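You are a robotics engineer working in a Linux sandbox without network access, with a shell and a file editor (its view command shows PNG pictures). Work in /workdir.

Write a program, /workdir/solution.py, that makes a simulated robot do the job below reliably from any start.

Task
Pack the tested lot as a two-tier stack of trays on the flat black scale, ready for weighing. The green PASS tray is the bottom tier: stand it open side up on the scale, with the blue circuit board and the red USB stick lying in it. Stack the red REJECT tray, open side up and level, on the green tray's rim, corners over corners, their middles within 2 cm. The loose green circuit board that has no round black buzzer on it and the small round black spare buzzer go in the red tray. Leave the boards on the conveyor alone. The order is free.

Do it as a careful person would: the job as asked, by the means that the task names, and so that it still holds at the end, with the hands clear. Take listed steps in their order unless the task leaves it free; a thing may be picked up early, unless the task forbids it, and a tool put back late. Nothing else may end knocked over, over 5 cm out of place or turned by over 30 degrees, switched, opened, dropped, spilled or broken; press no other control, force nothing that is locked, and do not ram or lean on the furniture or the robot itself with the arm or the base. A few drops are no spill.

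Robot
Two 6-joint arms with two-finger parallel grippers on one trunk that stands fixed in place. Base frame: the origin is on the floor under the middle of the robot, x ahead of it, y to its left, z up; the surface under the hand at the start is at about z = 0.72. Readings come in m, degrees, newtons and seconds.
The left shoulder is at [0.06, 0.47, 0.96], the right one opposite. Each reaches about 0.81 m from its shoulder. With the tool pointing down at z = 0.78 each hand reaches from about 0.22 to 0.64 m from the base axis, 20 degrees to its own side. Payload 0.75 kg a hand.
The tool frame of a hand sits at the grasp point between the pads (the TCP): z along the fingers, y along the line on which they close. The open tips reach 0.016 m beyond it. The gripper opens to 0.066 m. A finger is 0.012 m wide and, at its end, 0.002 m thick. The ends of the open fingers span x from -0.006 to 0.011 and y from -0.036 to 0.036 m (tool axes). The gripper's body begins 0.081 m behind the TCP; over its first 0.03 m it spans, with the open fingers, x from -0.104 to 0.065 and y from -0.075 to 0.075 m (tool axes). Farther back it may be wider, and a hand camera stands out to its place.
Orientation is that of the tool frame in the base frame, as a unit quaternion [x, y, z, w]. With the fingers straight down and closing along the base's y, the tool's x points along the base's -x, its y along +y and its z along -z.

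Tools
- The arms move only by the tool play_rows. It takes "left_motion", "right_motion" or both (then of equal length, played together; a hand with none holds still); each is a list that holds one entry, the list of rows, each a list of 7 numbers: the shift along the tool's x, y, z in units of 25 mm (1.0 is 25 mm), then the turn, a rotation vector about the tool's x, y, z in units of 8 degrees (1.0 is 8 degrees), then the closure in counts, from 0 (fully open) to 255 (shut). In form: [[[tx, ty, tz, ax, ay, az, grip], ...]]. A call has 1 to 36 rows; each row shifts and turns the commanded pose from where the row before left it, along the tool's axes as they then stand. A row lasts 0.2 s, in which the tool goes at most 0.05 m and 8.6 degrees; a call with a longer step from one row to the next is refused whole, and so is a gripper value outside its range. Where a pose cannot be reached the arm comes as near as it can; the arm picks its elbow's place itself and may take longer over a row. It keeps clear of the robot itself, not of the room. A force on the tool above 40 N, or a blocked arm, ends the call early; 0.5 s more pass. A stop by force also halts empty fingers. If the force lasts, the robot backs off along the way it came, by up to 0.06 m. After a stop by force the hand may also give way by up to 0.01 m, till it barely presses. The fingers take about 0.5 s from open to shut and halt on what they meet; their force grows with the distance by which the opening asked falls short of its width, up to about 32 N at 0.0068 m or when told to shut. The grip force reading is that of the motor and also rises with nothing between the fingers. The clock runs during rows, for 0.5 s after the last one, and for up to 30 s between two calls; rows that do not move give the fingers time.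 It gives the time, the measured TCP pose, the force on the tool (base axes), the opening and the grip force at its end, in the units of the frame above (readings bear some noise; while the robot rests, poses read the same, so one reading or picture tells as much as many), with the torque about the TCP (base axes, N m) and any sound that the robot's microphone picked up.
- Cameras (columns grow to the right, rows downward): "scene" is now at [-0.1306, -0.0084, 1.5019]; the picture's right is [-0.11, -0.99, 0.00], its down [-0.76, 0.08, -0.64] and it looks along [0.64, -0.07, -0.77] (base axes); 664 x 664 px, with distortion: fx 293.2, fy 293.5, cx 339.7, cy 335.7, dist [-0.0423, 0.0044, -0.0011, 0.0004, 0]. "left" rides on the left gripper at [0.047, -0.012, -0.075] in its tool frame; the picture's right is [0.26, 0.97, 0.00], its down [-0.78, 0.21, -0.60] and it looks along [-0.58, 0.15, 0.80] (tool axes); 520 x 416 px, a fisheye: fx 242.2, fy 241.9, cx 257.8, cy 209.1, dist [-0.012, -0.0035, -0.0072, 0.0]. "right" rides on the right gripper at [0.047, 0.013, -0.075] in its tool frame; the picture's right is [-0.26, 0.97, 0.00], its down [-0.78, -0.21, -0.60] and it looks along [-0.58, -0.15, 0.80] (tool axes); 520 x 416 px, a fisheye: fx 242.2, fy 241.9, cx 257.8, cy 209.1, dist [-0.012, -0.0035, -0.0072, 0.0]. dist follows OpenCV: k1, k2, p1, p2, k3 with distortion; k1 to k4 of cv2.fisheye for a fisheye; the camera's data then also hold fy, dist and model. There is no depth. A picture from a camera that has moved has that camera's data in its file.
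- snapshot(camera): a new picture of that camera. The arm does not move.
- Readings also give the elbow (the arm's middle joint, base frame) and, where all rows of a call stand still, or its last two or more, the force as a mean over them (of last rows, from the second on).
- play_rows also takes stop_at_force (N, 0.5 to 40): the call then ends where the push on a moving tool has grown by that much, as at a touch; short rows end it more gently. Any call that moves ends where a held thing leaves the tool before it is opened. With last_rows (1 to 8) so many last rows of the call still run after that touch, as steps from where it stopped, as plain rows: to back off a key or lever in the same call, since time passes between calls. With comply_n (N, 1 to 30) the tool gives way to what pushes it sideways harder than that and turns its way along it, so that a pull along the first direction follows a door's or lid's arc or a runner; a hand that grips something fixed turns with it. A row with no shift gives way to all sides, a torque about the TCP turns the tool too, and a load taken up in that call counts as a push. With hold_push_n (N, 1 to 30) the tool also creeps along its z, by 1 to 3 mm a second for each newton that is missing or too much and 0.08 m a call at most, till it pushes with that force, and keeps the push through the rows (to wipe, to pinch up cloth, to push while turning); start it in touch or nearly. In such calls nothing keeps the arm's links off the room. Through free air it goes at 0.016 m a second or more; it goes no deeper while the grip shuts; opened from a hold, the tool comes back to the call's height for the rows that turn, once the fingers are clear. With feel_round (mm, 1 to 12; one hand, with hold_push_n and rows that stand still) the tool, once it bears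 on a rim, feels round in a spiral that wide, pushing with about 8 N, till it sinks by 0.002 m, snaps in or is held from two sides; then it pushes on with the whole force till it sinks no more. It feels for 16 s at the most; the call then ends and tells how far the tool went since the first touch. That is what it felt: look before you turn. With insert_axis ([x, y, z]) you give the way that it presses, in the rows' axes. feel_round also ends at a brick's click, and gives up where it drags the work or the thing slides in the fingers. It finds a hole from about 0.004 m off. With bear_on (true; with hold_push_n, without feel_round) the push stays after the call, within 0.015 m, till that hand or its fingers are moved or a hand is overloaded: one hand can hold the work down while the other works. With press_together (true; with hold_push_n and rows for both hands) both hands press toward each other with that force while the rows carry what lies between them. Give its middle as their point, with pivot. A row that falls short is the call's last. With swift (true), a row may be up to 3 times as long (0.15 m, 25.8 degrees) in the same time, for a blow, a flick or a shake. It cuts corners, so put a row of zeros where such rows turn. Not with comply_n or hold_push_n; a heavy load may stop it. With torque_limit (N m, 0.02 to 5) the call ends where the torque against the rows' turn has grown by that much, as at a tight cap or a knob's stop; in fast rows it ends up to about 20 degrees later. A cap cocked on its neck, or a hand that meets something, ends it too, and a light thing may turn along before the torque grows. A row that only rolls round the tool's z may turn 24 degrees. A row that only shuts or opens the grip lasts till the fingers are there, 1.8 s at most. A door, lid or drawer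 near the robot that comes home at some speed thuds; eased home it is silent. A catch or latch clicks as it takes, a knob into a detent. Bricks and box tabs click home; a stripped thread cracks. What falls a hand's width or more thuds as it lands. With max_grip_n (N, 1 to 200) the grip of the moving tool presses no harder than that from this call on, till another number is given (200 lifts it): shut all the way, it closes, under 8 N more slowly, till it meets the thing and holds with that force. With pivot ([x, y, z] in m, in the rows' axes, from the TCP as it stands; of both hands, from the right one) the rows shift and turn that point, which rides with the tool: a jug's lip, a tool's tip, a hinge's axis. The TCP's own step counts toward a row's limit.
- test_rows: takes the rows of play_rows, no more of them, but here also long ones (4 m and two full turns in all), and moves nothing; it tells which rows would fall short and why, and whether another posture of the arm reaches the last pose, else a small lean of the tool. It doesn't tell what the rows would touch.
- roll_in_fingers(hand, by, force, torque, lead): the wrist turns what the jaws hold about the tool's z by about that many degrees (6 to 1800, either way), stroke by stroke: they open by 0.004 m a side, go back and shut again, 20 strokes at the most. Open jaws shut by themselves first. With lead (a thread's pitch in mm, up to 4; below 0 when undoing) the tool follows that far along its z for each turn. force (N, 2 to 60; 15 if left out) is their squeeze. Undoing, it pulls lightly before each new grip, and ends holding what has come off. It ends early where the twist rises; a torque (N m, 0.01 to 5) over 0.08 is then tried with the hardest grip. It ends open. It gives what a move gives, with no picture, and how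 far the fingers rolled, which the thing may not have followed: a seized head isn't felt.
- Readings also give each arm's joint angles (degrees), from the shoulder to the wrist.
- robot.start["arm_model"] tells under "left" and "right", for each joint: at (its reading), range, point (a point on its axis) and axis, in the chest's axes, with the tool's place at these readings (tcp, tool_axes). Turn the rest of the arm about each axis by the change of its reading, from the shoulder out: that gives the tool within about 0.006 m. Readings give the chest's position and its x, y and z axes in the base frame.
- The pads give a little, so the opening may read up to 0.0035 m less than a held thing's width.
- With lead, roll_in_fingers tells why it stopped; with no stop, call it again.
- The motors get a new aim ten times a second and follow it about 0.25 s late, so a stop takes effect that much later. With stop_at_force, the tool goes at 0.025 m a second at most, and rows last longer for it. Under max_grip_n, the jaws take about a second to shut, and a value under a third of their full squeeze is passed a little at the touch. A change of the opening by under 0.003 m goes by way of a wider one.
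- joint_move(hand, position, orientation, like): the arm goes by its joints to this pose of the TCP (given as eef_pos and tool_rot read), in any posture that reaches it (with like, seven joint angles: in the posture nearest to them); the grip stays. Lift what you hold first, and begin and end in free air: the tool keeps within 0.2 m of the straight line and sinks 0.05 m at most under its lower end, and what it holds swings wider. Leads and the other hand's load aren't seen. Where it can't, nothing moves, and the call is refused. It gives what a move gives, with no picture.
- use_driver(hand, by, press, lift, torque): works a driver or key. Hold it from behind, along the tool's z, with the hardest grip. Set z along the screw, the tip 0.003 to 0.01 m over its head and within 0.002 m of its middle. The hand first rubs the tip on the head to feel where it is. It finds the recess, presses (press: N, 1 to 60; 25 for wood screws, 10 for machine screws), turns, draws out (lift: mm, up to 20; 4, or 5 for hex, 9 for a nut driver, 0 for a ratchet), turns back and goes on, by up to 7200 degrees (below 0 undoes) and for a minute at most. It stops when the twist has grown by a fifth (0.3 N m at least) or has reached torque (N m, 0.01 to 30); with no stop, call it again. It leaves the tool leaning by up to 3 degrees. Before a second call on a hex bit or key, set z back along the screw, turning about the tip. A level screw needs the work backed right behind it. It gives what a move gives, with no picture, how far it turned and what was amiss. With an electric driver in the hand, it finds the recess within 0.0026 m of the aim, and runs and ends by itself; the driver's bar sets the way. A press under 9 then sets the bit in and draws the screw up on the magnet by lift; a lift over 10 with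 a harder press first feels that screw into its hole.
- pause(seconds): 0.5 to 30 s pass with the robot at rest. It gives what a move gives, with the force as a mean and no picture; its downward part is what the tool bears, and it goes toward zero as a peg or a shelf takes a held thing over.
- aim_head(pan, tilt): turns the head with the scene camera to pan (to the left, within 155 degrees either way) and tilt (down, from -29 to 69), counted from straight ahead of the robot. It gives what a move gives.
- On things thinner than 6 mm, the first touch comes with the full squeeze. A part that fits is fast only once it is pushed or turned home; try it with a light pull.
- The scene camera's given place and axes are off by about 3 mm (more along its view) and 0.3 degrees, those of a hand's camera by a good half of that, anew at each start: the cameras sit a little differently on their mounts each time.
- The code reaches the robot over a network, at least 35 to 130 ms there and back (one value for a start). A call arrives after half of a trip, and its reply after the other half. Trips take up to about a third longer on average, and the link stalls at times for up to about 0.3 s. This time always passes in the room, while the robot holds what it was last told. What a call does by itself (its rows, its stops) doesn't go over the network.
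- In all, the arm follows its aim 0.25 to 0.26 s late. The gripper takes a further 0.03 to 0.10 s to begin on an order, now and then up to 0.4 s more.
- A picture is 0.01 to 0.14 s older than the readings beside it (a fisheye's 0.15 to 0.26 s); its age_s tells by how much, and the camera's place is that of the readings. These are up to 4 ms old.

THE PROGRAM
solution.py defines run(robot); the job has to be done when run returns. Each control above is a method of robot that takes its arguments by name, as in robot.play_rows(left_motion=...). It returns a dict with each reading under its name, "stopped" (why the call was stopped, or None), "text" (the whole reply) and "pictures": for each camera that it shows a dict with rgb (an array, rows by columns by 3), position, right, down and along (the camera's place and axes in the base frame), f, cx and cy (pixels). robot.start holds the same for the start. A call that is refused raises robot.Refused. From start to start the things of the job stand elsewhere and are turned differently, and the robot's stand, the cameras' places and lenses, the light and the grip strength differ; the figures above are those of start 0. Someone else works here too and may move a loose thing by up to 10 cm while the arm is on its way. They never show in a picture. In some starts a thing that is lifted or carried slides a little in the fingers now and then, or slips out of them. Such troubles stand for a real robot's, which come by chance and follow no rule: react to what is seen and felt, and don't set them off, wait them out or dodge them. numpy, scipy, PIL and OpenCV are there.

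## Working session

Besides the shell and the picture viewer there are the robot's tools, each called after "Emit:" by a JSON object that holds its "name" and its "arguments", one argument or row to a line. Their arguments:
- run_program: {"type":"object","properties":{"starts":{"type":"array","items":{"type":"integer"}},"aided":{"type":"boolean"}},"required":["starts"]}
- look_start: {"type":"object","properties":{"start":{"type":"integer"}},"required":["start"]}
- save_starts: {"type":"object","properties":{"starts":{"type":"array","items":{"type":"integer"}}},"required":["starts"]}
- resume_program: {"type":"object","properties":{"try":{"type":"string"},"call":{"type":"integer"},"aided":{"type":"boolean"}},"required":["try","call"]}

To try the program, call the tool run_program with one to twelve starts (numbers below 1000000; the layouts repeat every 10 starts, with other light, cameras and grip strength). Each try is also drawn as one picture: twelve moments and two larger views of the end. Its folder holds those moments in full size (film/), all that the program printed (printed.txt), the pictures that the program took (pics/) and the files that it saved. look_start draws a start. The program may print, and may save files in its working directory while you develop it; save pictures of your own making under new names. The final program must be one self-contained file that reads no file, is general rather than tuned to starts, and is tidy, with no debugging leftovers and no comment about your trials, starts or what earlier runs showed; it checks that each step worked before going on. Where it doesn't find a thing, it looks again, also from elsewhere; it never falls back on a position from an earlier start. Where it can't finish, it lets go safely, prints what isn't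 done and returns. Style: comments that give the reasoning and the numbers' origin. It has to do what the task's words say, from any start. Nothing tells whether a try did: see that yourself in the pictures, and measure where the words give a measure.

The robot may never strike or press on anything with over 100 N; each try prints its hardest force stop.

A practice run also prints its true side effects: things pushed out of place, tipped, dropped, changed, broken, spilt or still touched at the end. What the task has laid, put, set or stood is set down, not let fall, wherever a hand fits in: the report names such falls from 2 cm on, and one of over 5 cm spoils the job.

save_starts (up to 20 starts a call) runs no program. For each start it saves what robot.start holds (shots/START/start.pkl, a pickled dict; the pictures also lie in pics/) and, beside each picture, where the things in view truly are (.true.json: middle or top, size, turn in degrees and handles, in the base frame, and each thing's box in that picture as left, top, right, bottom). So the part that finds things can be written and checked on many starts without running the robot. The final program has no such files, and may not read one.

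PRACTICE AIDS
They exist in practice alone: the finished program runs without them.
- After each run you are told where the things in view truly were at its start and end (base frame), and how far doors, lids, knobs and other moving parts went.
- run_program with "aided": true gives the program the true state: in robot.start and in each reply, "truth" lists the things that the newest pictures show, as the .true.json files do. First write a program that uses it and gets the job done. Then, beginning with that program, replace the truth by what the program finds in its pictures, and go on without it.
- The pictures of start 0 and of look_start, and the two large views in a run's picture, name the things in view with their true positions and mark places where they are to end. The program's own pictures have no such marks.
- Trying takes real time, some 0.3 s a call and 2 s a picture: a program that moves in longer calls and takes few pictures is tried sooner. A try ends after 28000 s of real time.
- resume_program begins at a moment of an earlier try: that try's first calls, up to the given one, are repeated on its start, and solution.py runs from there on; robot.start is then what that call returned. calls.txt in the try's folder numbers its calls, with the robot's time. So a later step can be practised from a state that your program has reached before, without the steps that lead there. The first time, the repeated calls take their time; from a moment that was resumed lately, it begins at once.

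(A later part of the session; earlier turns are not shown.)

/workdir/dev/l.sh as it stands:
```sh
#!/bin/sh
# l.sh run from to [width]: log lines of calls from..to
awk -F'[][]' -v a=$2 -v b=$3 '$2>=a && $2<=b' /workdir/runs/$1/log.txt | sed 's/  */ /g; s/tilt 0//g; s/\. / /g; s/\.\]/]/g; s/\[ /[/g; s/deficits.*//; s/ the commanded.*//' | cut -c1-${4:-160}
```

```bash
cd /workdir && dev/l.sh 020_start1236 150 205 190; echo; grep -E "stack off|touch|STACKED|stands" runs/020_start1238/log.txt | sed 's/  */ /g; s/\. / /g' | cut -c1-170| tail -22
```

```text
[151] touch left over -2.9 hand-goal [0.8 -1.4 -2.8 -0.3 -0.3 -0.2] 
[156] see left green tray True 0.91 1.00 [0.6 0.6] err [1.1 9.4 -0 -1.8 0 ] shift [-4.6 12.8 1.6] [-1.7 1.6 -2.2]
[156] see left blue board True 0.68 0.97 [1.5 2 ] err [1.4 9.4 1 -1.1 0 ]
[156] see left USB stick True 0.82 0.90 [3 2.9] err [-6.1 8.8 -3.3 -1.5 0 ]
[156] LAID blue board green tray seat [22.1 -4 3 -0.3 0 ] true [21.9 -4.4 4 -1 ] 
[158] survey scale[9 5 0 -1] green tray*[9 6 0 -1] red tray[7 5 0 -3] green board[2 8 0 -1]
[158] PLAN red tray right lean -0 [-78.5 -1 29 ] spot [0 0]
[161] see right red tray True 0.93 1.00 [0.5 0.6] err [7.1 5.4 0 -2.7 0 ] shift [6.8 0.3 2.5] [-2.9 1 -4.1]
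[161] see right buzzer True 0.84 1.00 [2.7 2.5] err [4.8 2.5 -4.4 -19.7 0 ]
[165] refit red tray 1.00 57 [6.1 -5.8 -1 -0.9 -0.4 -0.6] err [13.1 -0.4 -1 -3.3 1 ]
[169] picked red tray gap 2.3
[171] see left green tray True 0.89 1.00 [0.5 0.9] err [-14.3 16.5 -0 -2 0 ] shift [-8.8 16.7 3.8] [-2.8 0.4 -2.2]
[171] see left blue board True 0.77 0.99 [1.6 2.2] err [-14 16.2 1.9 -1.4 0 ]
[171] see left USB stick True 0.99 1.00 [3 2.8] err [-21.9 17.2 1.8 -1.4 0 ]
[173] refit red tray 0.72 50 [-21 14.5 -20.3 -0.2 -0.1 0.8] err [-14.1 17 1.1 -1.7 1.1]
[173] stack off [-22.8 8.5 19.1 -1 0.3 0.3] true [-23 8 18 0 0] 2
[175] refit red tray 1.00 67 [-0.6 -0.7 -0.2 -0.5 0.3 -0.1] err [-14.8 17 0.8 -2 0.3]
[175] stack off [-1.5 -0.4 15.8 -0.3 0.1 0.1] true [-1 -1 15 0 0] 2
[177] refit red tray 1.00 67 [-0.1 -0.2 0.4 0 -0.1 0.2] err [-14.2 17 0.9 -1.8 0.5]
[177] stack off [-1.9 -3.5 7.9 -0.4 0.4 0.2] true [-2 -4 7 0 0] 1
[182] touch right over 3.6 hand-goal [-0.5 -0.4 4.5 -0.2 0.2 -0.1] 
[183] refit red tray 1.00 69 [-0.3 -0.2 -0.4 0 0.1 0.1] err [-14 16.9 0.9 -2.1 0.3]
[183] stack off [-0.8 -0.6 3.9 -0.1 0.3 -0.1] true [-1 -1 3 0 0] 2
[191] touch right over 0.6 hand-goal [-0.7 0.7 1.6 0.2 0.2 0 ] 
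[192] refit red tray 1.00 69 [0 -0.1 0.1 -0.2 0 0 ] err [-14.7 16.5 1 -1.9 0.2]
[192] stack off [-0.5 1.1 2 0 0.2 0.1] true [0 1 1 0 0] 2
[197] refit red tray 1.00 93 [-0.3 1.4 -1.3 -0.3 0.1 0 ] err [-14.6 16.8 -1.3 -2 0.3]
[197] stack off [-0.3 1.4 -1.3 -0.3 0.1 0 ] true [0 1 0 0 0] 0
[197] STACKED [1.4 0.4 35 0 0 ] true [1 -0 35 0] 
[199] refit red tray 0.52 56 [-5.4 -11 0 0 -0 1.2] err None
[199] stands False [0]
[199] survey scale[9 5 0 -1] green tray[-14 16 0 -2] red tray[-15 17 0 -2] green board[2 8 0 -1]
[199] PLAN green tray left lean 7 [1 58.5 29.9] spot [12 0]
[201] see left green tray False None None err [-14.3 16.5 -0 -2 0 ] shift [-8.8 16.7 3.8] [-2.8 0.4 -2.2]
[201] TROUBLE the green tray is not where it was seen
[203] survey scale[9 5 0 -1] green tray[-14 16 0 -2] red tray[-15 17 0 -2] green board[2 8 0 -1]
[203] PLAN green tray right lean 7 [-1 58.5 29.9] spot [12 0]
[205] see right green tray False None None err [-14.3 16.5 -0 -2 0 ] shift [6.8 0.3 2.5] [-2.9 1 -4.1]
[205] TROUBLE the green tray is not where it was seen

[26] touch right over -2.5 hand-goal [ 2 1.5 -2.3 0.3 -0.4 0.2] deficits [ 1.6 0.5 -0.4 -0.5 -1.4 -0.5 -1.4 1.2 3.5]
[40] touch right over -2.5 hand-goal [ 2.2 0.8 -2.5 0.3 -0.5 -0.2] deficits [-0.7 0.3 0.1 0.6 0.1 0.2 1.6 3.7]
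[72] touch left over -0.7 hand-goal [ 2.4 -1.4 -0.9 -0.4 -0.2 0.2] deficits [-1.3 0.6 -0.1 -0.8 -0.1 1.5 3.6]
[95] touch right over -0.4 hand-goal [-0 0.1 -0.2 -0.1 -0.1 0.3] deficits [0.5 0.9 0.4 0.4 0.7 0.7 0.9 3.2 5.6]
[109] touch right over 0.5 hand-goal [ 3.4 3.2 0.8 0.7 -0.6 -0.1] deficits [-1 2.2 0.4 2 2.5 2.1 4.8 7 ]
[132] touch left over 5.1 hand-goal [ 0.6 0.5 5.1 -0 0.1 -0 ] deficits [ 0.5 -2 -0.4 -1.1 1.1 3.6]
[146] touch left over -1.7 hand-goal [ 1.6 -1.4 -1.9 -0.3 -0.5 -0.3] deficits [2.7 1.6 3.6 1.1 3.2 0.3 1.4 3.8]
[169] stack off [ 3.5 3.5 14 -0.2 -0.3 -0 ] true [ 3 4 11 0 0.] 3
[171] stack off [-1.1 0.7 15.3 0.3 -0 -0.1] true [-1 1 14 0 0.] 2
[173] stack off [ 1.1 0.3 12.8 0.2 -0 0 ] true [ 1 1 11 0 0.] 2
[180] touch right over 0.3 hand-goal [-0.1 0.6 0.3 0.2 -0 0 ] deficits [-0.1 -1.3 -1.1 -0.2 0.8 2.4]
[181] stack off [-0.6 0.9 0.5 -0.1 0 0.2] true [0 1 0 0 0.] 1
[186] stack off [-0.2 1.1 -1.1 -0.1 0.2 0.2] true [0 1 0 0 0.] 0
[186] STACKED [ 1.1 0.2 35 0.2 0 ] true [ 1 0 35 0.] tilt 0
[188] stands True [0]
[205] touch left over 4.0 hand-goal [0.1 0.9 4.1 0.3 0 0.4] deficits [ 1.5 0.9 0.1 -0.2 0.7 2.6 5 ]
[216] touch left over 8.1 hand-goal [ 2.6 -4.1 8.4 -0.9 -0.7 -0.8] deficits [-1.8 -1.4 1.1 5.4]
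[223] stands True [0]
```

```bash
cd /workdir && for s in 1236 1238; do ls runs/019_start$s/pics/*.png | sed 's/.*\///; s/.png//; s/_left/L/; s/_right/R/; s/_scene/S/' | tr '\n' ' '; echo; done; cat runs/019_start1236/pics/$(ls runs/019_start1236/pics | grep json | tail -1); cat dev/sheet.py
```

```text
000L 000R 000S 007S 011R 016R 018R 032R 051R 055S 059L 065L 073L 091S 094R 097R 100R 104R 109R 112R 126R 143R 146S 149L 154L 156L 169L 185L 188S 191R 197R 203L 206L 208L 210L 247S 249R 251R 255R 262R 278S 280R 284R 290R 296L 300L 302L 304L 343S 345R 347R 351R 357R 370S 372R 376R 381R 388L 390L 392L 394L 430S 432R 434R 438R 444R 461S 463R 467R 472R 479L 482L 484L 486L 493L 497L 499S 501R 503S 505R 507S 
000L 000R 000S 007S 011R 016R 018R 036R 057R 061S 065L 070L 077L 094S 097R 100R 102R 118R 134R 137S 140L 145L 147L 160L 178L 180S 183R 188R 194L 198L 200L 202L 241S 243R 246R 251R 257R 271S 273R 277R 282R 289L 292L 294L 296L 303L 310L 314L 317S 320R 325R 328R 335L 337L 340L 342L 349L 354L 356S 359R 364R 367R 377S 379R 382L 386L 393R 395R 397R 399R 406R 412R 414S 417R 421R 426R 433L 435L 437L 439L 447L 453L 455S 
{"position": [-0.135, -0.0002, 1.4955], "right": [-0.0019, -1.0, 0.0], "down": [-0.8201, 0.0015, -0.5722], "along": [0.5722, -0.0011, -0.8201], "f": 307.5, "cx": 339.7, "cy": 335.7, "fy": 307.8, "dist": [-0.0423, 0.0044, -0.0011, 0.0004, 0], "model": "radial", "age_s": 0.04}import sys,cv2,numpy as np,glob,os
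def sheet(files,out,cols=3,fx=1.25,crop=None):
    ims=[]
    for f in files:
        im=cv2.imread(f)
        if crop: im=im[crop[1]:crop[3],crop[0]:crop[2]]
        elif im.shape[0]!=416: im=cv2.resize(im[150:566,72:592],(520,416))
        im=cv2.resize(im,None,fx=fx,fy=fx,interpolation=cv2.INTER_CUBIC)
        cv2.putText(im,os.path.basename(f)[:-4],(5,18),0,0.6,(0,255,255),2)
        ims.append(im)
    while len(ims)%cols: ims.append(ims[0]*0)
    cv2.imwrite(out,np.vstack([np.hstack(ims[i:i+cols]) for i in range(0,len(ims),cols)]))
if __name__=='__main__':
    d=sys.argv[1]; cols=int(sys.argv[2]); fx=float(sys.argv[3])
    fs=[sorted(glob.glob(f'{d}/pics/{int(n):03d}_*.png'))[0] for n in sys.argv[4:]]
    sheet(fs,'v/a.png',cols,fx)
```

```bash
cd /workdir && wc -l src/* && cat src/p5_bench.py
```

```text
  135 src/p1_geometry.py
  245 src/p2_things.py
  264 src/p3_vision.py
  287 src/p4_arm.py
  245 src/p5_bench.py
  142 src/p6_plan.py
  340 src/p7_job.py
 1658 total


# ---------------------------------------------------------------- what stands where

# Boxes to keep out of. The robot's stand differs by 5 cm ahead and sideways, so each box is drawn
# where its fixture comes nearest.
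STAND_PLAY = 0.05
DECK = ((-0.2, -0.7, 0.0), (0.18, 0.7, 0.855))       # what the robot's shoulders stand on
FRAME = ((0.22, -0.62, 0.0), (0.75, -0.51, 1.11))    # the guard at the bench's right end
POST = ((0.63, -0.62, 0.0), (0.75, -0.51, 1.40))     # its far post
CONVEYOR = ((0.65, -0.55, 0.0), (0.72, 0.27, 0.815))
MACHINE = ((0.70, -0.55, 0.0), (1.00, 0.90, 0.93))   # the test station behind the conveyor
PANEL = ((0.52, 0.225, 0.0), (0.75, 0.80, 0.80))     # the controls, with their buttons
FIXTURES = [DECK, FRAME, POST, CONVEYOR, MACHINE, PANEL]
# The bench between these. The boards with a buzzer ride on the conveyor, which is left out of the
# search, so the green board that is found here is the loose one.
BENCH_MIDDLE, BENCH_SPAN = (0.45, 0.04), (0.22, 0.53)


class Bench:
    """What is known of the things, and how pictures bring it up to date."""

    def __init__(self):
        self.scale = Scale("scale", "dark", (220, 170, 18, 0, 18))
        self.green = Tray("green tray", "green", (160, 120, 35, 0, 35))
        self.red = Tray("red tray", "red", (160, 120, 35, 0, 35))
        self.blue = Board("blue board", "blue", (94, 62, 12, 3.5, 5))
        self.board = Board("green board", "green", (94, 62, 12, 3.5, 5))
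        # The stick's second shape is that on its narrow side, where it may land after a slip.
        self.stick = Stick("USB stick", "red", (43.5, 18, 9, 2.5, 6.5), (43.5, 9, 18, 2.5, 15.5))
        self.buzzer = Buzzer("buzzer", "dark", (12.6, 12.6, 10, 0, 10))
        self.parts = [self.blue, self.board, self.stick, self.buzzer]
        # Large before small: each is found first, and then kept from passing for those after it.
        self.things = [self.scale, self.green, self.red] + self.parts
        # Where each thing goes, in the order of the job, and what has to be in place before it.
        self.homes = {self.buzzer: self.red, self.green: self.scale, self.stick: self.green,
                      self.blue: self.green, self.red: self.green, self.board: self.red}
        self.waits_for = {self.stick: [self.green], self.blue: [self.green], self.board: [self.red],
                          self.red: [self.green, self.stick, self.blue]}
        self.misses = []  # (thing, pose) where the scene camera saw a part and a hand did not get it

    def todo(self):
        return [thing for thing, home in self.homes.items() if thing.holder is not home]

    def ready(self, thing):
        return not self.homes[thing].astray and not set(self.waits_for.get(thing, ())) & set(self.todo())

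    def others(self, thing=None):
        """The things whose place is known, but for this one and what it holds."""
        return [t for t in self.things if t.pose is not None and (thing is None or thing not in (t, t.holder))]

    def room(self, thing):
        """What the hand that takes a thing must keep clear of."""
        return Room(t for t in self.others() if t is not thing)

    def spots(self, thing):
        """Where a thing may go, in its home's frame."""
        home = self.homes[thing]
        if thing is self.green:
            # The pan's middle lies 18 mm beyond the scale's, away from the tare button. 12 mm is
            # well on the pan and spares the arms some reach.
            far = np.sign(home.pose[0, 0])
            return [flat(far * 12 * MM, 0, home.size[2], yaw) for yaw in (np.pi / 2, -np.pi / 2)]
        if thing is self.red:
            return [flat(0, 0, home.size[2], yaw) for yaw in (0, np.pi)]

        # A tray takes a board and a small part, each at its own end of the 154 x 114 mm floor.
        mate = next(t for t in self.parts if self.homes[t] is home and t is not thing)
        end = np.sign(mate.seat[0, 3]) if mate.holder is home else 0
        if isinstance(thing, Board):
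            # As near the middle as 9 mm from its mate allows, and at least 7 mm from the wall.
            xs = (-23 * MM, 23 * MM)
            if end:
                near = (end * apply(mate.seat, mate.rim[0])[:, 0]).min()
                xs = [-end * np.clip(thing.size[0] / 2 + 9 * MM - near, 0, 23 * MM)]
            return [flat(x, 0, WALL, yaw) for x in xs for yaw in (0, np.pi)]
        # The right end if both are free, far enough from the walls for the fingers to open.
        end = -end or -np.sign(home.pose[1, 0])
        if thing is self.stick:
            return [flat(end * 44 * MM, y * MM, WALL, yaw) for y in (0, -12, 12) for yaw in (np.pi / 2, -np.pi / 2)]
        # The buzzer goes towards a corner, out of the way of the finger that will pinch the wall.
        return [flat(end * 50 * MM, y * MM, WALL, yaw) for y in (-27, 27) for yaw in np.arange(0, 360, 30) * DEG]

    def masked(self, view, thing):
        """The view, without what other things hide or could pass off as this one."""
        masked = copy.copy(view)
        masked.blockers = list(view.blockers)
        if isinstance(thing, (Stick, Buzzer)):
            # The panel has small red and black buttons.
            masked.blockers.append((np.eye(4), Solid(box(*PANEL), 15 * MM)))
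        for other in self.others(thing):
            if other in self.parts and self.things.index(other) > self.things.index(thing):
                continue
            if other in self.parts or other.colour == thing.colour:
                # All of it, unless it is in the tier below the one that is looked into.
                if not (thing.holder is self.red and other.pose[2, 3] < self.red.pose[2, 3] - 10 * MM):
                    masked.blockers.append((other.pose, Solid(other.corners, 4 * MM)))
            elif isinstance(other, Tray) and not (thing.aslant or other is thing.holder or thing is self.red):
                # Only its walls, and not for what may stand on them or is known to lie between them.
                masked.blockers += [(other.pose, Solid(box(*wall), 1 * MM)) for wall in other.blocks()]
        return masked

    def floor(self, thing, eye, point):
        """The height at which a thing stands that is seen from eye in the direction of point:
        in or on a tray, on the scale or on the bench. On a top its middle has to be 20 mm in."""
        for holder in (self.red, self.green, self.scale):
            if holder.pose is None or self.things.index(holder) >= self.things.index(thing):
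                continue
            inside = isinstance(holder, Tray) and thing in self.parts
            z = holder.pose[2, 3] + (WALL if inside else holder.size[2])
            middle = z + thing.outline_z.mean()
            if holder.covers(eye + (point - eye) * (middle - eye[2]) / (point[2] - eye[2]), 0 if inside else -20 * MM):
                return z
        return TABLE

    def floor_under(self, thing, point):
        return self.floor(thing, point + (0, 0, 1), point)

    def floors(self, thing, point):
        """The heights at which a thing may have come to lie near a point; a large one also on a rim."""
        near = point + np.array(list(itertools.product((-0.09, 0, 0.09), (-0.09, 0, 0.09), [0])))
        rims = {tray.pose[2, 3] + tray.size[2] for tray in self.others(thing)
                if thing.aslant and isinstance(tray, Tray) and tray.covers(point, 0.06)}
        return rims | {self.floor_under(thing, p) for p in near}

    def spot(self, view, thing, middle, span, base, sigma):
        """The best fit of a thing in a view, on whatever it stands; None if there is none."""
        view = self.masked(view, thing)
        for fit in find(view, thing, middle, span, base, sigma):
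            point = apply(fit.pose, (0, 0, thing.outline_z.mean()))
            z = self.floor(thing, view.place[:3, 3], point)
            if abs(z - base) > 10 * MM and not thing.aslant:
                fit = (find(view, thing, point[:2], (0.06, 0.06), z, sigma) + [fit])[0]
            # What the scene camera sees where a hand has twice got nothing is something else.
            if sigma is HAND_SIGMA or sum(t is thing and apart(T, fit.pose) < 15 * MM for t, T in self.misses) < 2:
                return fit
        return None

    def refit(self, view, thing, guess, sigma=HAND_SIGMA):
        """The thing's pose close to a guess, from a view that may show only a part of it.
        The guess itself if too little is in view to tell; None if the thing is not there."""
        view, tray = self.masked(view, thing), isinstance(thing, Tray)
        fit = fit_outline(view, thing, guess if tray else search_near(view, thing, guess, 10 * MM)[1], sigma)
        if fit.shown < min(0.25 * len(thing.rim[0]), 15):
            return guess
        if fit.share < 0.8 and tray and sigma is HAND_SIGMA:
            # A tray that is held by one wall may have slid or sagged beyond the reach of one fit.
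            others = [fit_outline(view, thing, search_near(view, thing, raised(guess, dz), 15 * MM)[1], sigma)
                      for dz in (0, -10 * MM, -20 * MM)]
            fit = max([fit] + [other for other in others if other.share > fit.share + 0.1], key=lambda fit: fit.count)
        return fit.pose if fit.share > (0.6 if tray else 0.45) else None

    def stands(self, view):
        """Whether the scene camera shows both trays of the stack where they were left. It sees
        only a strip of the green one; 16 mm leaves that some error within the task's 20 mm."""
        T = self.refit(view, self.red, self.red.pose, SCENE_SIGMA)
        if T is None:
            return False
        view = copy.copy(view)
        view.blockers = view.blockers + [(T, Solid(self.red.corners))]
        under = search_near(view, self.green, self.green.pose, 40 * MM, [0])[1]
        return apart(T, self.red.pose) < 10 * MM and apart(T, under) < 16 * MM

    def survey(self, view):
        """Find the scale, the trays and all that is not yet packed in the scene camera's view.
        What is astray is left to the hands' cameras, which can tell a slant."""
        # The fixtures are masked where they are farthest, so as to hide nothing on the bench.
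        view.blockers = [(pose((STAND_PLAY, STAND_PLAY * (fixture is PANEL), 0)), Solid(box(*fixture)))
                         for fixture in (CONVEYOR, MACHINE, PANEL)]
        scale, green, red = self.scale, self.green, self.red
        if red.holder is green and not self.stands(view):
            red.lose()
        for thing in self.things:
            if thing in self.parts:
                hidden = thing.holder is not None
            else:
                hidden = red.holder is green or red.astray or (thing is scale and green.astray)
            if hidden or thing.astray:
                continue
            fit = self.spot(view, thing, BENCH_MIDDLE, BENCH_SPAN, TABLE, SCENE_SIGMA)
            if fit is not None:
                thing.put(thing.turned_like(levelled(fit.pose), thing.pose), thing.holder)
            elif thing.pose is not None and thing in self.parts:
                thing.lose()
        if scale.pose is not None and green.pose is not None and not green.astray:
            # Within these bounds the green tray rests firmly on the pan, clear of the tare button.
            off = minus(green.pose, scale.pose @ self.spots(green)[0])
            square = np.linalg.norm(off[:3]) < 12 * MM and abs(wrap(off[5], np.pi)) < 8 * DEG
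            green.put(green.pose, scale if square else None)

    def sight(self, view, thing, middle):
        """The best fit of a thing round a point in a hand's view; None if there is none.
        Someone may have moved it by 10 cm (given), and the hand may be off by 3 cm more."""
        lost = thing.astray or thing.pose is None
        shapes, bases = (thing.shapes, self.floors(thing, middle)) if lost else ([thing.shape], [middle[2]])
        best, lies = None, thing.shape
        for shape, base in itertools.product(shapes, bases):
            thing.take_shape(shape)
            fit = self.spot(view, thing, middle[:2], (0.13, 0.13), base, HAND_SIGMA)
            if fit is not None and (best is None or fit.score > best.score):
                best, lies = fit, shape
        thing.take_shape(lies)
        return best

    def see(self, arm, thing, view):
        """Look for a thing round where it should be, and tell whether it is there.
        A clear view of a tray corrects the hand's pose; any other view corrects the thing's."""
        before = thing.pose
        fit = self.sight(view, thing, before[:3, 3])
        if fit is None:
            return False
        T = thing.turned_like(fit.pose, before)
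        # An uncorrected hand may be off by 6 degrees and more (given), a corrected one by about 2.
        level = tilt_of(T) < (4 if thing.aslant else 9) * DEG
        sure = fit.share > 0.85 and fit.spread[3:5].max() < 1.4 * DEG
        if isinstance(thing, Tray) and level and sure and not thing.astray:
            known = levelled(T, self.floor(thing, view.place[:3, 3], apply(T, (0, 0, thing.outline_z.mean()))))
            # As far as the hand's own error can explain it, the tray is where the scene camera
            # saw it. Beyond that it has been moved, and only its height and level are known.
            if apart(T, before) < 25 * MM and abs(minus(T, before)[5]) < 9 * DEG:
                known = levelled(before, known[2, 3])
            arm.correct(T, known)
            view.place, T = arm.hand @ arm.mount, known
        elif level:
            T = levelled(T)
        thing.put(T, thing.holder)
        if thing.astray and isinstance(thing, Board):
            thing.note_side(view)
        return True

    def lies_in(self, arm, thing, view):
        """Whether the view shows a part down in its tray, with every corner between the walls and
        under the rim; it is noted either way. One that is already packed may also be out of sight."""
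        home, packed = self.homes[thing], thing.holder is not None
        thing.put(thing.pose, home)
        if self.see(arm, thing, view):
            corners = apply(thing.seat, thing.corners)
            inside = (np.abs(corners) < home.size * (0.5, 0.5, 1) + (4 * MM, 4 * MM, 0)).all()
        else:
            inside = packed and self.masked(view, thing).shows(apply(thing.pose, thing.corners)).mean() < 0.6
        if inside:
            thing.seat, thing.astray = levelled(thing.seat, WALL), False
        else:
            thing.lose()
        return inside
```

```bash
cd /workdir && cat src/p7_job.py
```

```text
# ---------------------------------------------------------------- the job

# Out of the scene camera's view of the bench and of the other arm's way, inside the guard at the right.
PARKED = {"left": pose((0.30, 0.44, 0.99), down(np.pi)), "right": pose((0.30, -0.37, 0.99), down(np.pi))}
TRAVEL_Z = 0.87  # the finger tips clear the stack, which ends at 0.808 m, by 45 mm
TRIES = 6        # for one thing; the whole job may meet four times as many troubles


class Job:
    def __init__(self, robot):
        self.robot, self.bench = robot, Bench()
        self.arms = [Arm(robot, "left"), Arm(robot, "right")]
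        self.gain = white_balance(robot.start["pictures"]["scene"])
        self.plan = None  # of the step in hand
        self.load = None  # the same, while the fingers hold its thing
        self.failed = []  # for each trouble so far, the plan of its step or None

    def other(self, arm):
        return self.arms[arm is self.arms[0]]

    def travel(self, arm, goal):
        """Take the empty hand to goal: up, across over everything on the bench, and down."""
        if arm.hand[2, 3] < TRAVEL_Z - 10 * MM:
            arm.move(arm.within_reach(raised(arm.hand, TRAVEL_Z - arm.hand[2, 3])))
        arm.grip = 0
        if goal[2, 3] < TRAVEL_Z:
            arm.swing(arm.within_reach(raised(goal, TRAVEL_Z - goal[2, 3])))
            arm.move(goal)
        else:
            arm.swing(goal)

    def park(self, arm):
        if np.abs(minus(arm.hand, PARKED[arm.side])[:3]).max() > 30 * MM:
            self.travel(arm, PARKED[arm.side])

    def survey(self):
        for arm in self.arms:
            self.park(arm)
        self.bench.survey(View(self.robot.snapshot(camera="scene")["pictures"]["scene"], self.gain))

    def seek(self, thing):
        """Look for a thing with the hands' cameras: where it last was, then all over the bench.
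        The places lie closer together than the 0.26 m that one look searches."""
        bench = self.bench
        aims = [] if thing.pose is None else [thing.pose[:3, 3]]
        for aim in aims + [np.array([x, y, TABLE]) for y in (-0.12, 0.12, -0.33, 0.34) for x in (0.36, 0.5)]:
            arm = self.arms[bool(aim[1] < 0)]
            self.park(self.other(arm))
            eyes = [aim + (-back, 0, 0.25) for back in (0.02, 0.08, 0.14)]
            with contextlib.suppress(Trouble):  # then it looks from where it is
                self.travel(arm, vantage(bench, arm, eyes, aim, aim + box((-0.1, -0.12, 0), (0.1, 0.12, 0))))
            fit = bench.sight(arm.view(), thing, aim)
            if fit is not None and fit.share > 0.7:  # it may be anywhere, so the match has to be good
                break
        else:
            thing.put(None)
            thing.astray = False
            raise Trouble("the %s is nowhere to be seen" % thing.name)
        T = fit.pose if thing.aslant else levelled(fit.pose, bench.floor(thing, arm.hand[:3, 3], fit.pose[:3, 3]))
        thing.put(thing.turned_like(T, thing.pose))
        home = bench.homes.get(thing)
        if thing in bench.parts and home.pose is not None and home.covers(T[:3, 3]):
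            with contextlib.suppress(Trouble):  # if it does not lie in there well, it is picked up again
                self.check(arm, home, arm.hand, thing)
        self.park(arm)

    def give_up_on(self, thing, why):
        if thing in self.bench.parts:
            self.bench.misses.append((thing, thing.pose))
        raise Trouble(why)

    def look(self, arm, thing, view=None):
        if not self.bench.see(arm, thing, view or arm.view()):
            self.give_up_on(thing, "the %s is not where it was seen" % thing.name)

    def choose(self, thing):
        self.plan = make_plan(self.bench, self.arms, thing, self.failed)
        if self.plan is None:
            self.give_up_on(thing, "no arm can take the %s to the %s" % (thing.name, self.bench.homes[thing].name))
        return self.plan

    def check(self, arm, tray, like, *more):
        """Look into a tray, with the hand turned much as in the pose like, so that the correction
        it gives holds there. From 0.2 m right above, all four walls show between the fingers."""
        middle = apply(tray.pose, (0, 0, 20 * MM))
        near = arm.chain.shoulder - middle
        near *= (1, 1, 0) / np.linalg.norm(near[:2])
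        eyes = [middle + near * shift + (0, 0, 0.2) for shift in (0, 0.03, 0.06)]
        rim = apply(raised(tray.pose, tray.size[2]), tray.rim[0])
        self.travel(arm, vantage(self.bench, arm, eyes, middle, rim, like=like))
        self.contents(arm, tray, *more)

    def contents(self, arm, tray, *more):
        """See that the tray stands where it should, with all that it should hold so far, and more."""
        view = arm.view()
        self.look(arm, tray, view)
        if tray.astray:
            return
        for thing in self.bench.parts:
            if (thing in more or thing.holder is tray) and not self.bench.lies_in(arm, thing, view):
                raise Trouble("the %s does not lie in the %s" % (thing.name, tray.name))

    def approach(self, thing):
        """Close in on a thing till two looks in a row show it at one place, the last from just
        over it: someone may move it while the hand is on its way. Gives the plan that fits there."""
        bench, used = self.bench, None
        plan = self.choose(thing)
        for _ in range(TRIES):
            arm, planned = plan.arm, thing.pose
            if used not in (None, arm):
                self.park(used)
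            if isinstance(thing, Tray):
                self.check(arm, thing, thing.pose @ plan.grip)
            else:
                if used is not arm:
                    self.check(arm, plan.home, plan.target @ plan.grip)
                self.travel(arm, raised(thing.pose @ plan.grip, LOOK_HEIGHT))
                self.look(arm, thing)
            used = arm
            room, goal = bench.room(thing), thing.pose @ plan.grip
            # A plan seeks 15 mm of room, so it holds for a thing that lies that far from where it was thought.
            if (apart(thing.pose, planned) > 15 * MM or plan.opening not in thing.openings
                    or awkwardness(arm, goal, plan.opening, room, LOOK_HEIGHT)[1] is None
                    or not way(bench, plan, thing.pose, plan.target, None)):
                plan = self.choose(thing)
                continue
            if isinstance(thing, Tray):
                self.travel(arm, raised(goal, 70 * MM))
            # The last look is from as low as the wide open fingers can go: the lower, the less an
            # error in the hand's tilt matters.
            stops = [raised(goal, z * MM) for z in (35, 50, 70)]
            arm.move(next((T for T in stops if room.clearance(arm.balls(T, arm.q, FULL_GAP)) > 6 * MM), stops[-1]))
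            T = bench.refit(arm.view(), thing, thing.pose)
            if T is not None and apart(T, thing.pose) < 14 * MM:
                thing.put(T if tilt_of(thing.pose) > 1 * DEG else levelled(T))
                return plan
        raise Trouble("the %s does not lie still" % thing.name)

    def pick(self, thing):
        """Grip a thing. The parts are so flat that the finger tips first feel for what they lie on."""
        plan = self.approach(thing)
        arm, goal = plan.arm, thing.pose @ plan.grip
        arm.set_gap(plan.opening)
        if isinstance(thing, Tray):
            arm.move(raised(goal, 26 * MM))  # the tips are just over the rim
            arm.move(goal, 8 * MM, free=False)
        else:
            arm.touch_down(goal, 14 * MM, wobbly=thing.aslant)
        if arm.hand[2, 3] - goal[2, 3] > 16 * MM:  # more than the hand's height can be wrong
            raise Trouble("the fingers came down on top of the %s" % thing.name)
        self.load = plan
        arm.set_gap(0)
        if not thing.thickness[0] < arm.gap < thing.thickness[1]:
            self.load = None
            raise Trouble("the fingers missed the %s" % thing.name)
        plan.grip = inv(thing.pose) @ arm.hand
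        return plan

    def carry(self, plan, end):
        """Take what is held to over the pose end."""
        path = way(self.bench, plan, plan.held, end, plan.arm.q)
        if path is None:
            raise Trouble("there is no way to carry the %s" % plan.thing.name)
        plan.arm.trace(path)
        if plan.arm.gap < plan.thing.thickness[0]:
            raise Trouble("the %s slipped out" % plan.thing.name)

    def release(self, arm):
        """Open by 4 mm a side, which keeps the fingers off the walls, and rise over a tray's 35 mm."""
        self.load = None
        arm.set_gap(arm.gap + 8 * MM)
        arm.move(raised(arm.hand, 45 * MM), 10 * MM)

    def lay(self, thing):
        """Put a thing on the scale or in its tray. A part is checked there at once; the green tray
        is checked by the next survey, which sees it together with the scale."""
        bench, plan = self.bench, self.pick(thing)
        arm, home = plan.arm, plan.home
        self.carry(plan, plan.target)

        # One picture shows how the thing now sits in the fingers, and the tray under it.
        view = arm.view()
        held = bench.refit(view, thing, plan.held)
        if held is not None:
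            plan.grip = inv(held) @ arm.hand
        if home is not bench.scale:
            view.blockers.append((plan.held, Solid(thing.corners, 8 * MM)))
            T = bench.refit(view, home, home.pose)
            if T is None:  # the tray has been moved; all of it shows from higher up
                arm.move(raised(arm.hand, 60 * MM))
                self.look(arm, home)
                self.carry(plan, plan.target)
            else:
                home.put(levelled(T, home.pose[2, 3]), home.holder)

        # Line up over the rim, and go down in stages: each one trims the arm's lag for the next.
        goal = plan.target @ plan.grip
        arm.move(raised(goal, arm.hand[2, 3] - goal[2, 3] - 5 * MM))
        arm.move(raised(goal, 24 * MM), 12 * MM)
        if arm.touch_down(goal, 12 * MM) > 16 * MM:
            raise Trouble("something is in the way of the %s" % thing.name)
        thing.put(plan.target)
        thing.astray = False
        self.release(arm)

        if home is not bench.scale:
            twist = arm.twist
            self.check(arm, home, plan.target @ plan.grip, thing)
            # The check takes the tray for level, so a top tier that has tipped shows as a jump in
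            # the hand's correction. With one side down in the green tray it would lean by 11 degrees.
            if home is bench.red and tilt_of(pose(R=arm.twist @ twist.T)) > 4 * DEG:
                home.lose()
                raise Trouble("the red tray has tipped")

    def post(self, plan, watcher):
        """A pose from which the free hand's camera looks down on both rims, clear of the other hand.
        An outline is fitted best from inside its walls, so the first choice is 8 mm inside the near one."""
        arm, green, final = plan.arm, plan.home, plan.target @ plan.grip
        middle, side = green.pose[:3, 3], np.sign(watcher.chain.shoulder[1])
        rims = np.vstack([apply(raised(green.pose, z), green.rim[0]) for z in (35 * MM, 85 * MM)])
        beside = np.vstack([arm.balls(raised(final, z), arm.q, 20 * MM)[:-4] for z in (0, 30 * MM, 60 * MM)])
        eyes = [middle + (0, side * y, z) for y in (0.072, 0.12) for z in (0.28, 0.24)]
        return vantage(self.bench, watcher, eyes, middle + (0, 0, 50 * MM), rims, beside=beside)

    def offset(self, plan, watcher, guess):
        """How far the watching camera sees the red tray from its place; this corrects the grip too.
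        That camera has not moved since it saw the green tray, so its own error cancels."""
        arm, view = plan.arm, watcher.view()
        body = Solid(box((-0.104, -0.075, -0.25), (0.065, 0.075, -0.081)), 8 * MM)  # the gripper's (given)
        view.blockers += [(arm.hand, solid) for solid in finger_solids(arm.gap, 10 * MM) + [body]]
        T = self.bench.refit(view, plan.thing, guess)
        if T is None:
            raise Trouble("the red tray is not to be seen over the green one")
        plan.grip = inv(T) @ arm.hand
        return minus(T, plan.target)

    def stack(self):
        """Set the red tray on the green one's rim, guided by the free hand's camera."""
        bench = self.bench
        green, red, plan = bench.green, bench.red, self.pick(bench.red)
        arm, watcher = plan.arm, self.other(plan.arm)
        if apart(plan.held, green.pose) < 0.14:  # it hides the green tray, so it is taken aside first
            self.carry(plan, pose((0, 0.2 * np.sign(arm.chain.shoulder[1]), 0)) @ plan.target)
            red.put(levelled(plan.held, TABLE))
        self.travel(watcher, self.post(plan, watcher))
        self.contents(watcher, green)
        self.carry(plan, plan.target)

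        self.offset(plan, watcher, plan.held)
        for height in (17 * MM, 11 * MM):
            arm.move(raised(plan.target, height) @ plan.grip, 12 * MM)
            self.offset(plan, watcher, plan.held)
        # The tray stands if two opposite walls of 3 mm bear it. So it is set down, and lifted and
        # aimed anew, till one pair is met within 1.8 mm and the other is about met too.
        aim = np.zeros(6)
        for tries_left in reversed(range(7)):
            arm.touch_down(plus(plan.target, aim) @ plan.grip, 8 * MM, 2 * MM)
            off = self.offset(plan, watcher, plan.held)
            walls = np.abs(off[:3] @ green.pose[:3, :2]) + abs(off[5]) * green.size[1::-1] / 4
            if not tries_left or (off[2] < 2.5 * MM and walls.min() < 1.8 * MM and walls.max() < 3.5 * MM):
                break
            aim[:2] -= 0.5 * np.clip(off[:2], -3 * MM, 3 * MM)  # half, as a part of the miss is chance
            arm.move(raised(arm.hand, 20 * MM), 8 * MM)

        # It counts as stacked only once it is seen to stand by itself, well within the task's 20 mm.
        red.lose(plan.target)
        self.release(arm)
        self.park(arm)
        off = self.offset(plan, watcher, plan.target)
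        red.put(plus(plan.target, off))
        if np.abs(off[:2]).max() > 8 * MM or abs(off[5]) > 5 * DEG or tilt_of(red.pose) > 2.5 * DEG:
            raise Trouble("the red tray does not stand squarely on the green one")
        red.put(levelled(red.pose, plan.target[2, 3]), green)
        red.astray = False

    def recover(self):
        """Set down what is still held, where it came from or else where it is, and free the hands."""
        plan = self.load
        if plan is not None:
            arm, thing = plan.arm, plan.thing
            if arm.gap > thing.thickness[0]:
                self.park(self.other(arm))
                with contextlib.suppress(Trouble):
                    if apart(plan.held, thing.pose) > 10 * MM:
                        self.carry(plan, thing.pose)
                goal = levelled(plan.held, TABLE) @ plan.grip
                with contextlib.suppress(Trouble):
                    arm.touch_down(goal, max(arm.hand[2, 3] - goal[2, 3] - 10 * MM, 0), 4 * MM)
            thing.lose(levelled(plan.held, self.bench.floor_under(thing, plan.held[:3, 3])))
            self.load = None
        for arm in self.arms:
            if arm.grip == 255:
                self.release(arm)

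    def bring(self, thing):
        """One step of the job."""
        for needed in (self.bench.homes[thing], thing):
            if needed.pose is None or needed.astray:
                self.seek(needed)
        if thing not in self.bench.todo():
            return  # it was found lying in its tray
        if thing is self.bench.red:
            self.stack()
        else:
            self.lay(thing)

    def work(self):
        """Do step after step till a survey, with both hands parked, leaves nothing that can be done."""
        self.robot.aim_head(pan=0, tilt=55)  # the middle of the bench, from the head
        for arm in self.arms:
            arm.resync()
        tries = collections.Counter()
        while len(self.failed) < 4 * TRIES:
            self.plan = None
            try:
                self.recover()
                self.survey()
                ready = [t for t in self.bench.todo() if tries[t] < TRIES and self.bench.ready(t)]
                if not ready:
                    return
                # After two tries at a thing the others go first; they may be what hides it.
                thing = min(ready, key=lambda t: tries[t] // 2)
                tries[thing] += 1
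                self.bring(thing)
            except Trouble as trouble:
                print("Trying again, as %s." % trouble)
                self.failed.append(self.plan)
        with contextlib.suppress(Trouble):
            self.recover()
            self.survey()


def run(robot):
    job = Job(robot)
    job.work()
    for thing in job.bench.todo():
        where = "on" if isinstance(thing, Tray) else "in"
        print("Not done: putting the %s %s the %s." % (thing.name, where, job.bench.homes[thing].name))
```

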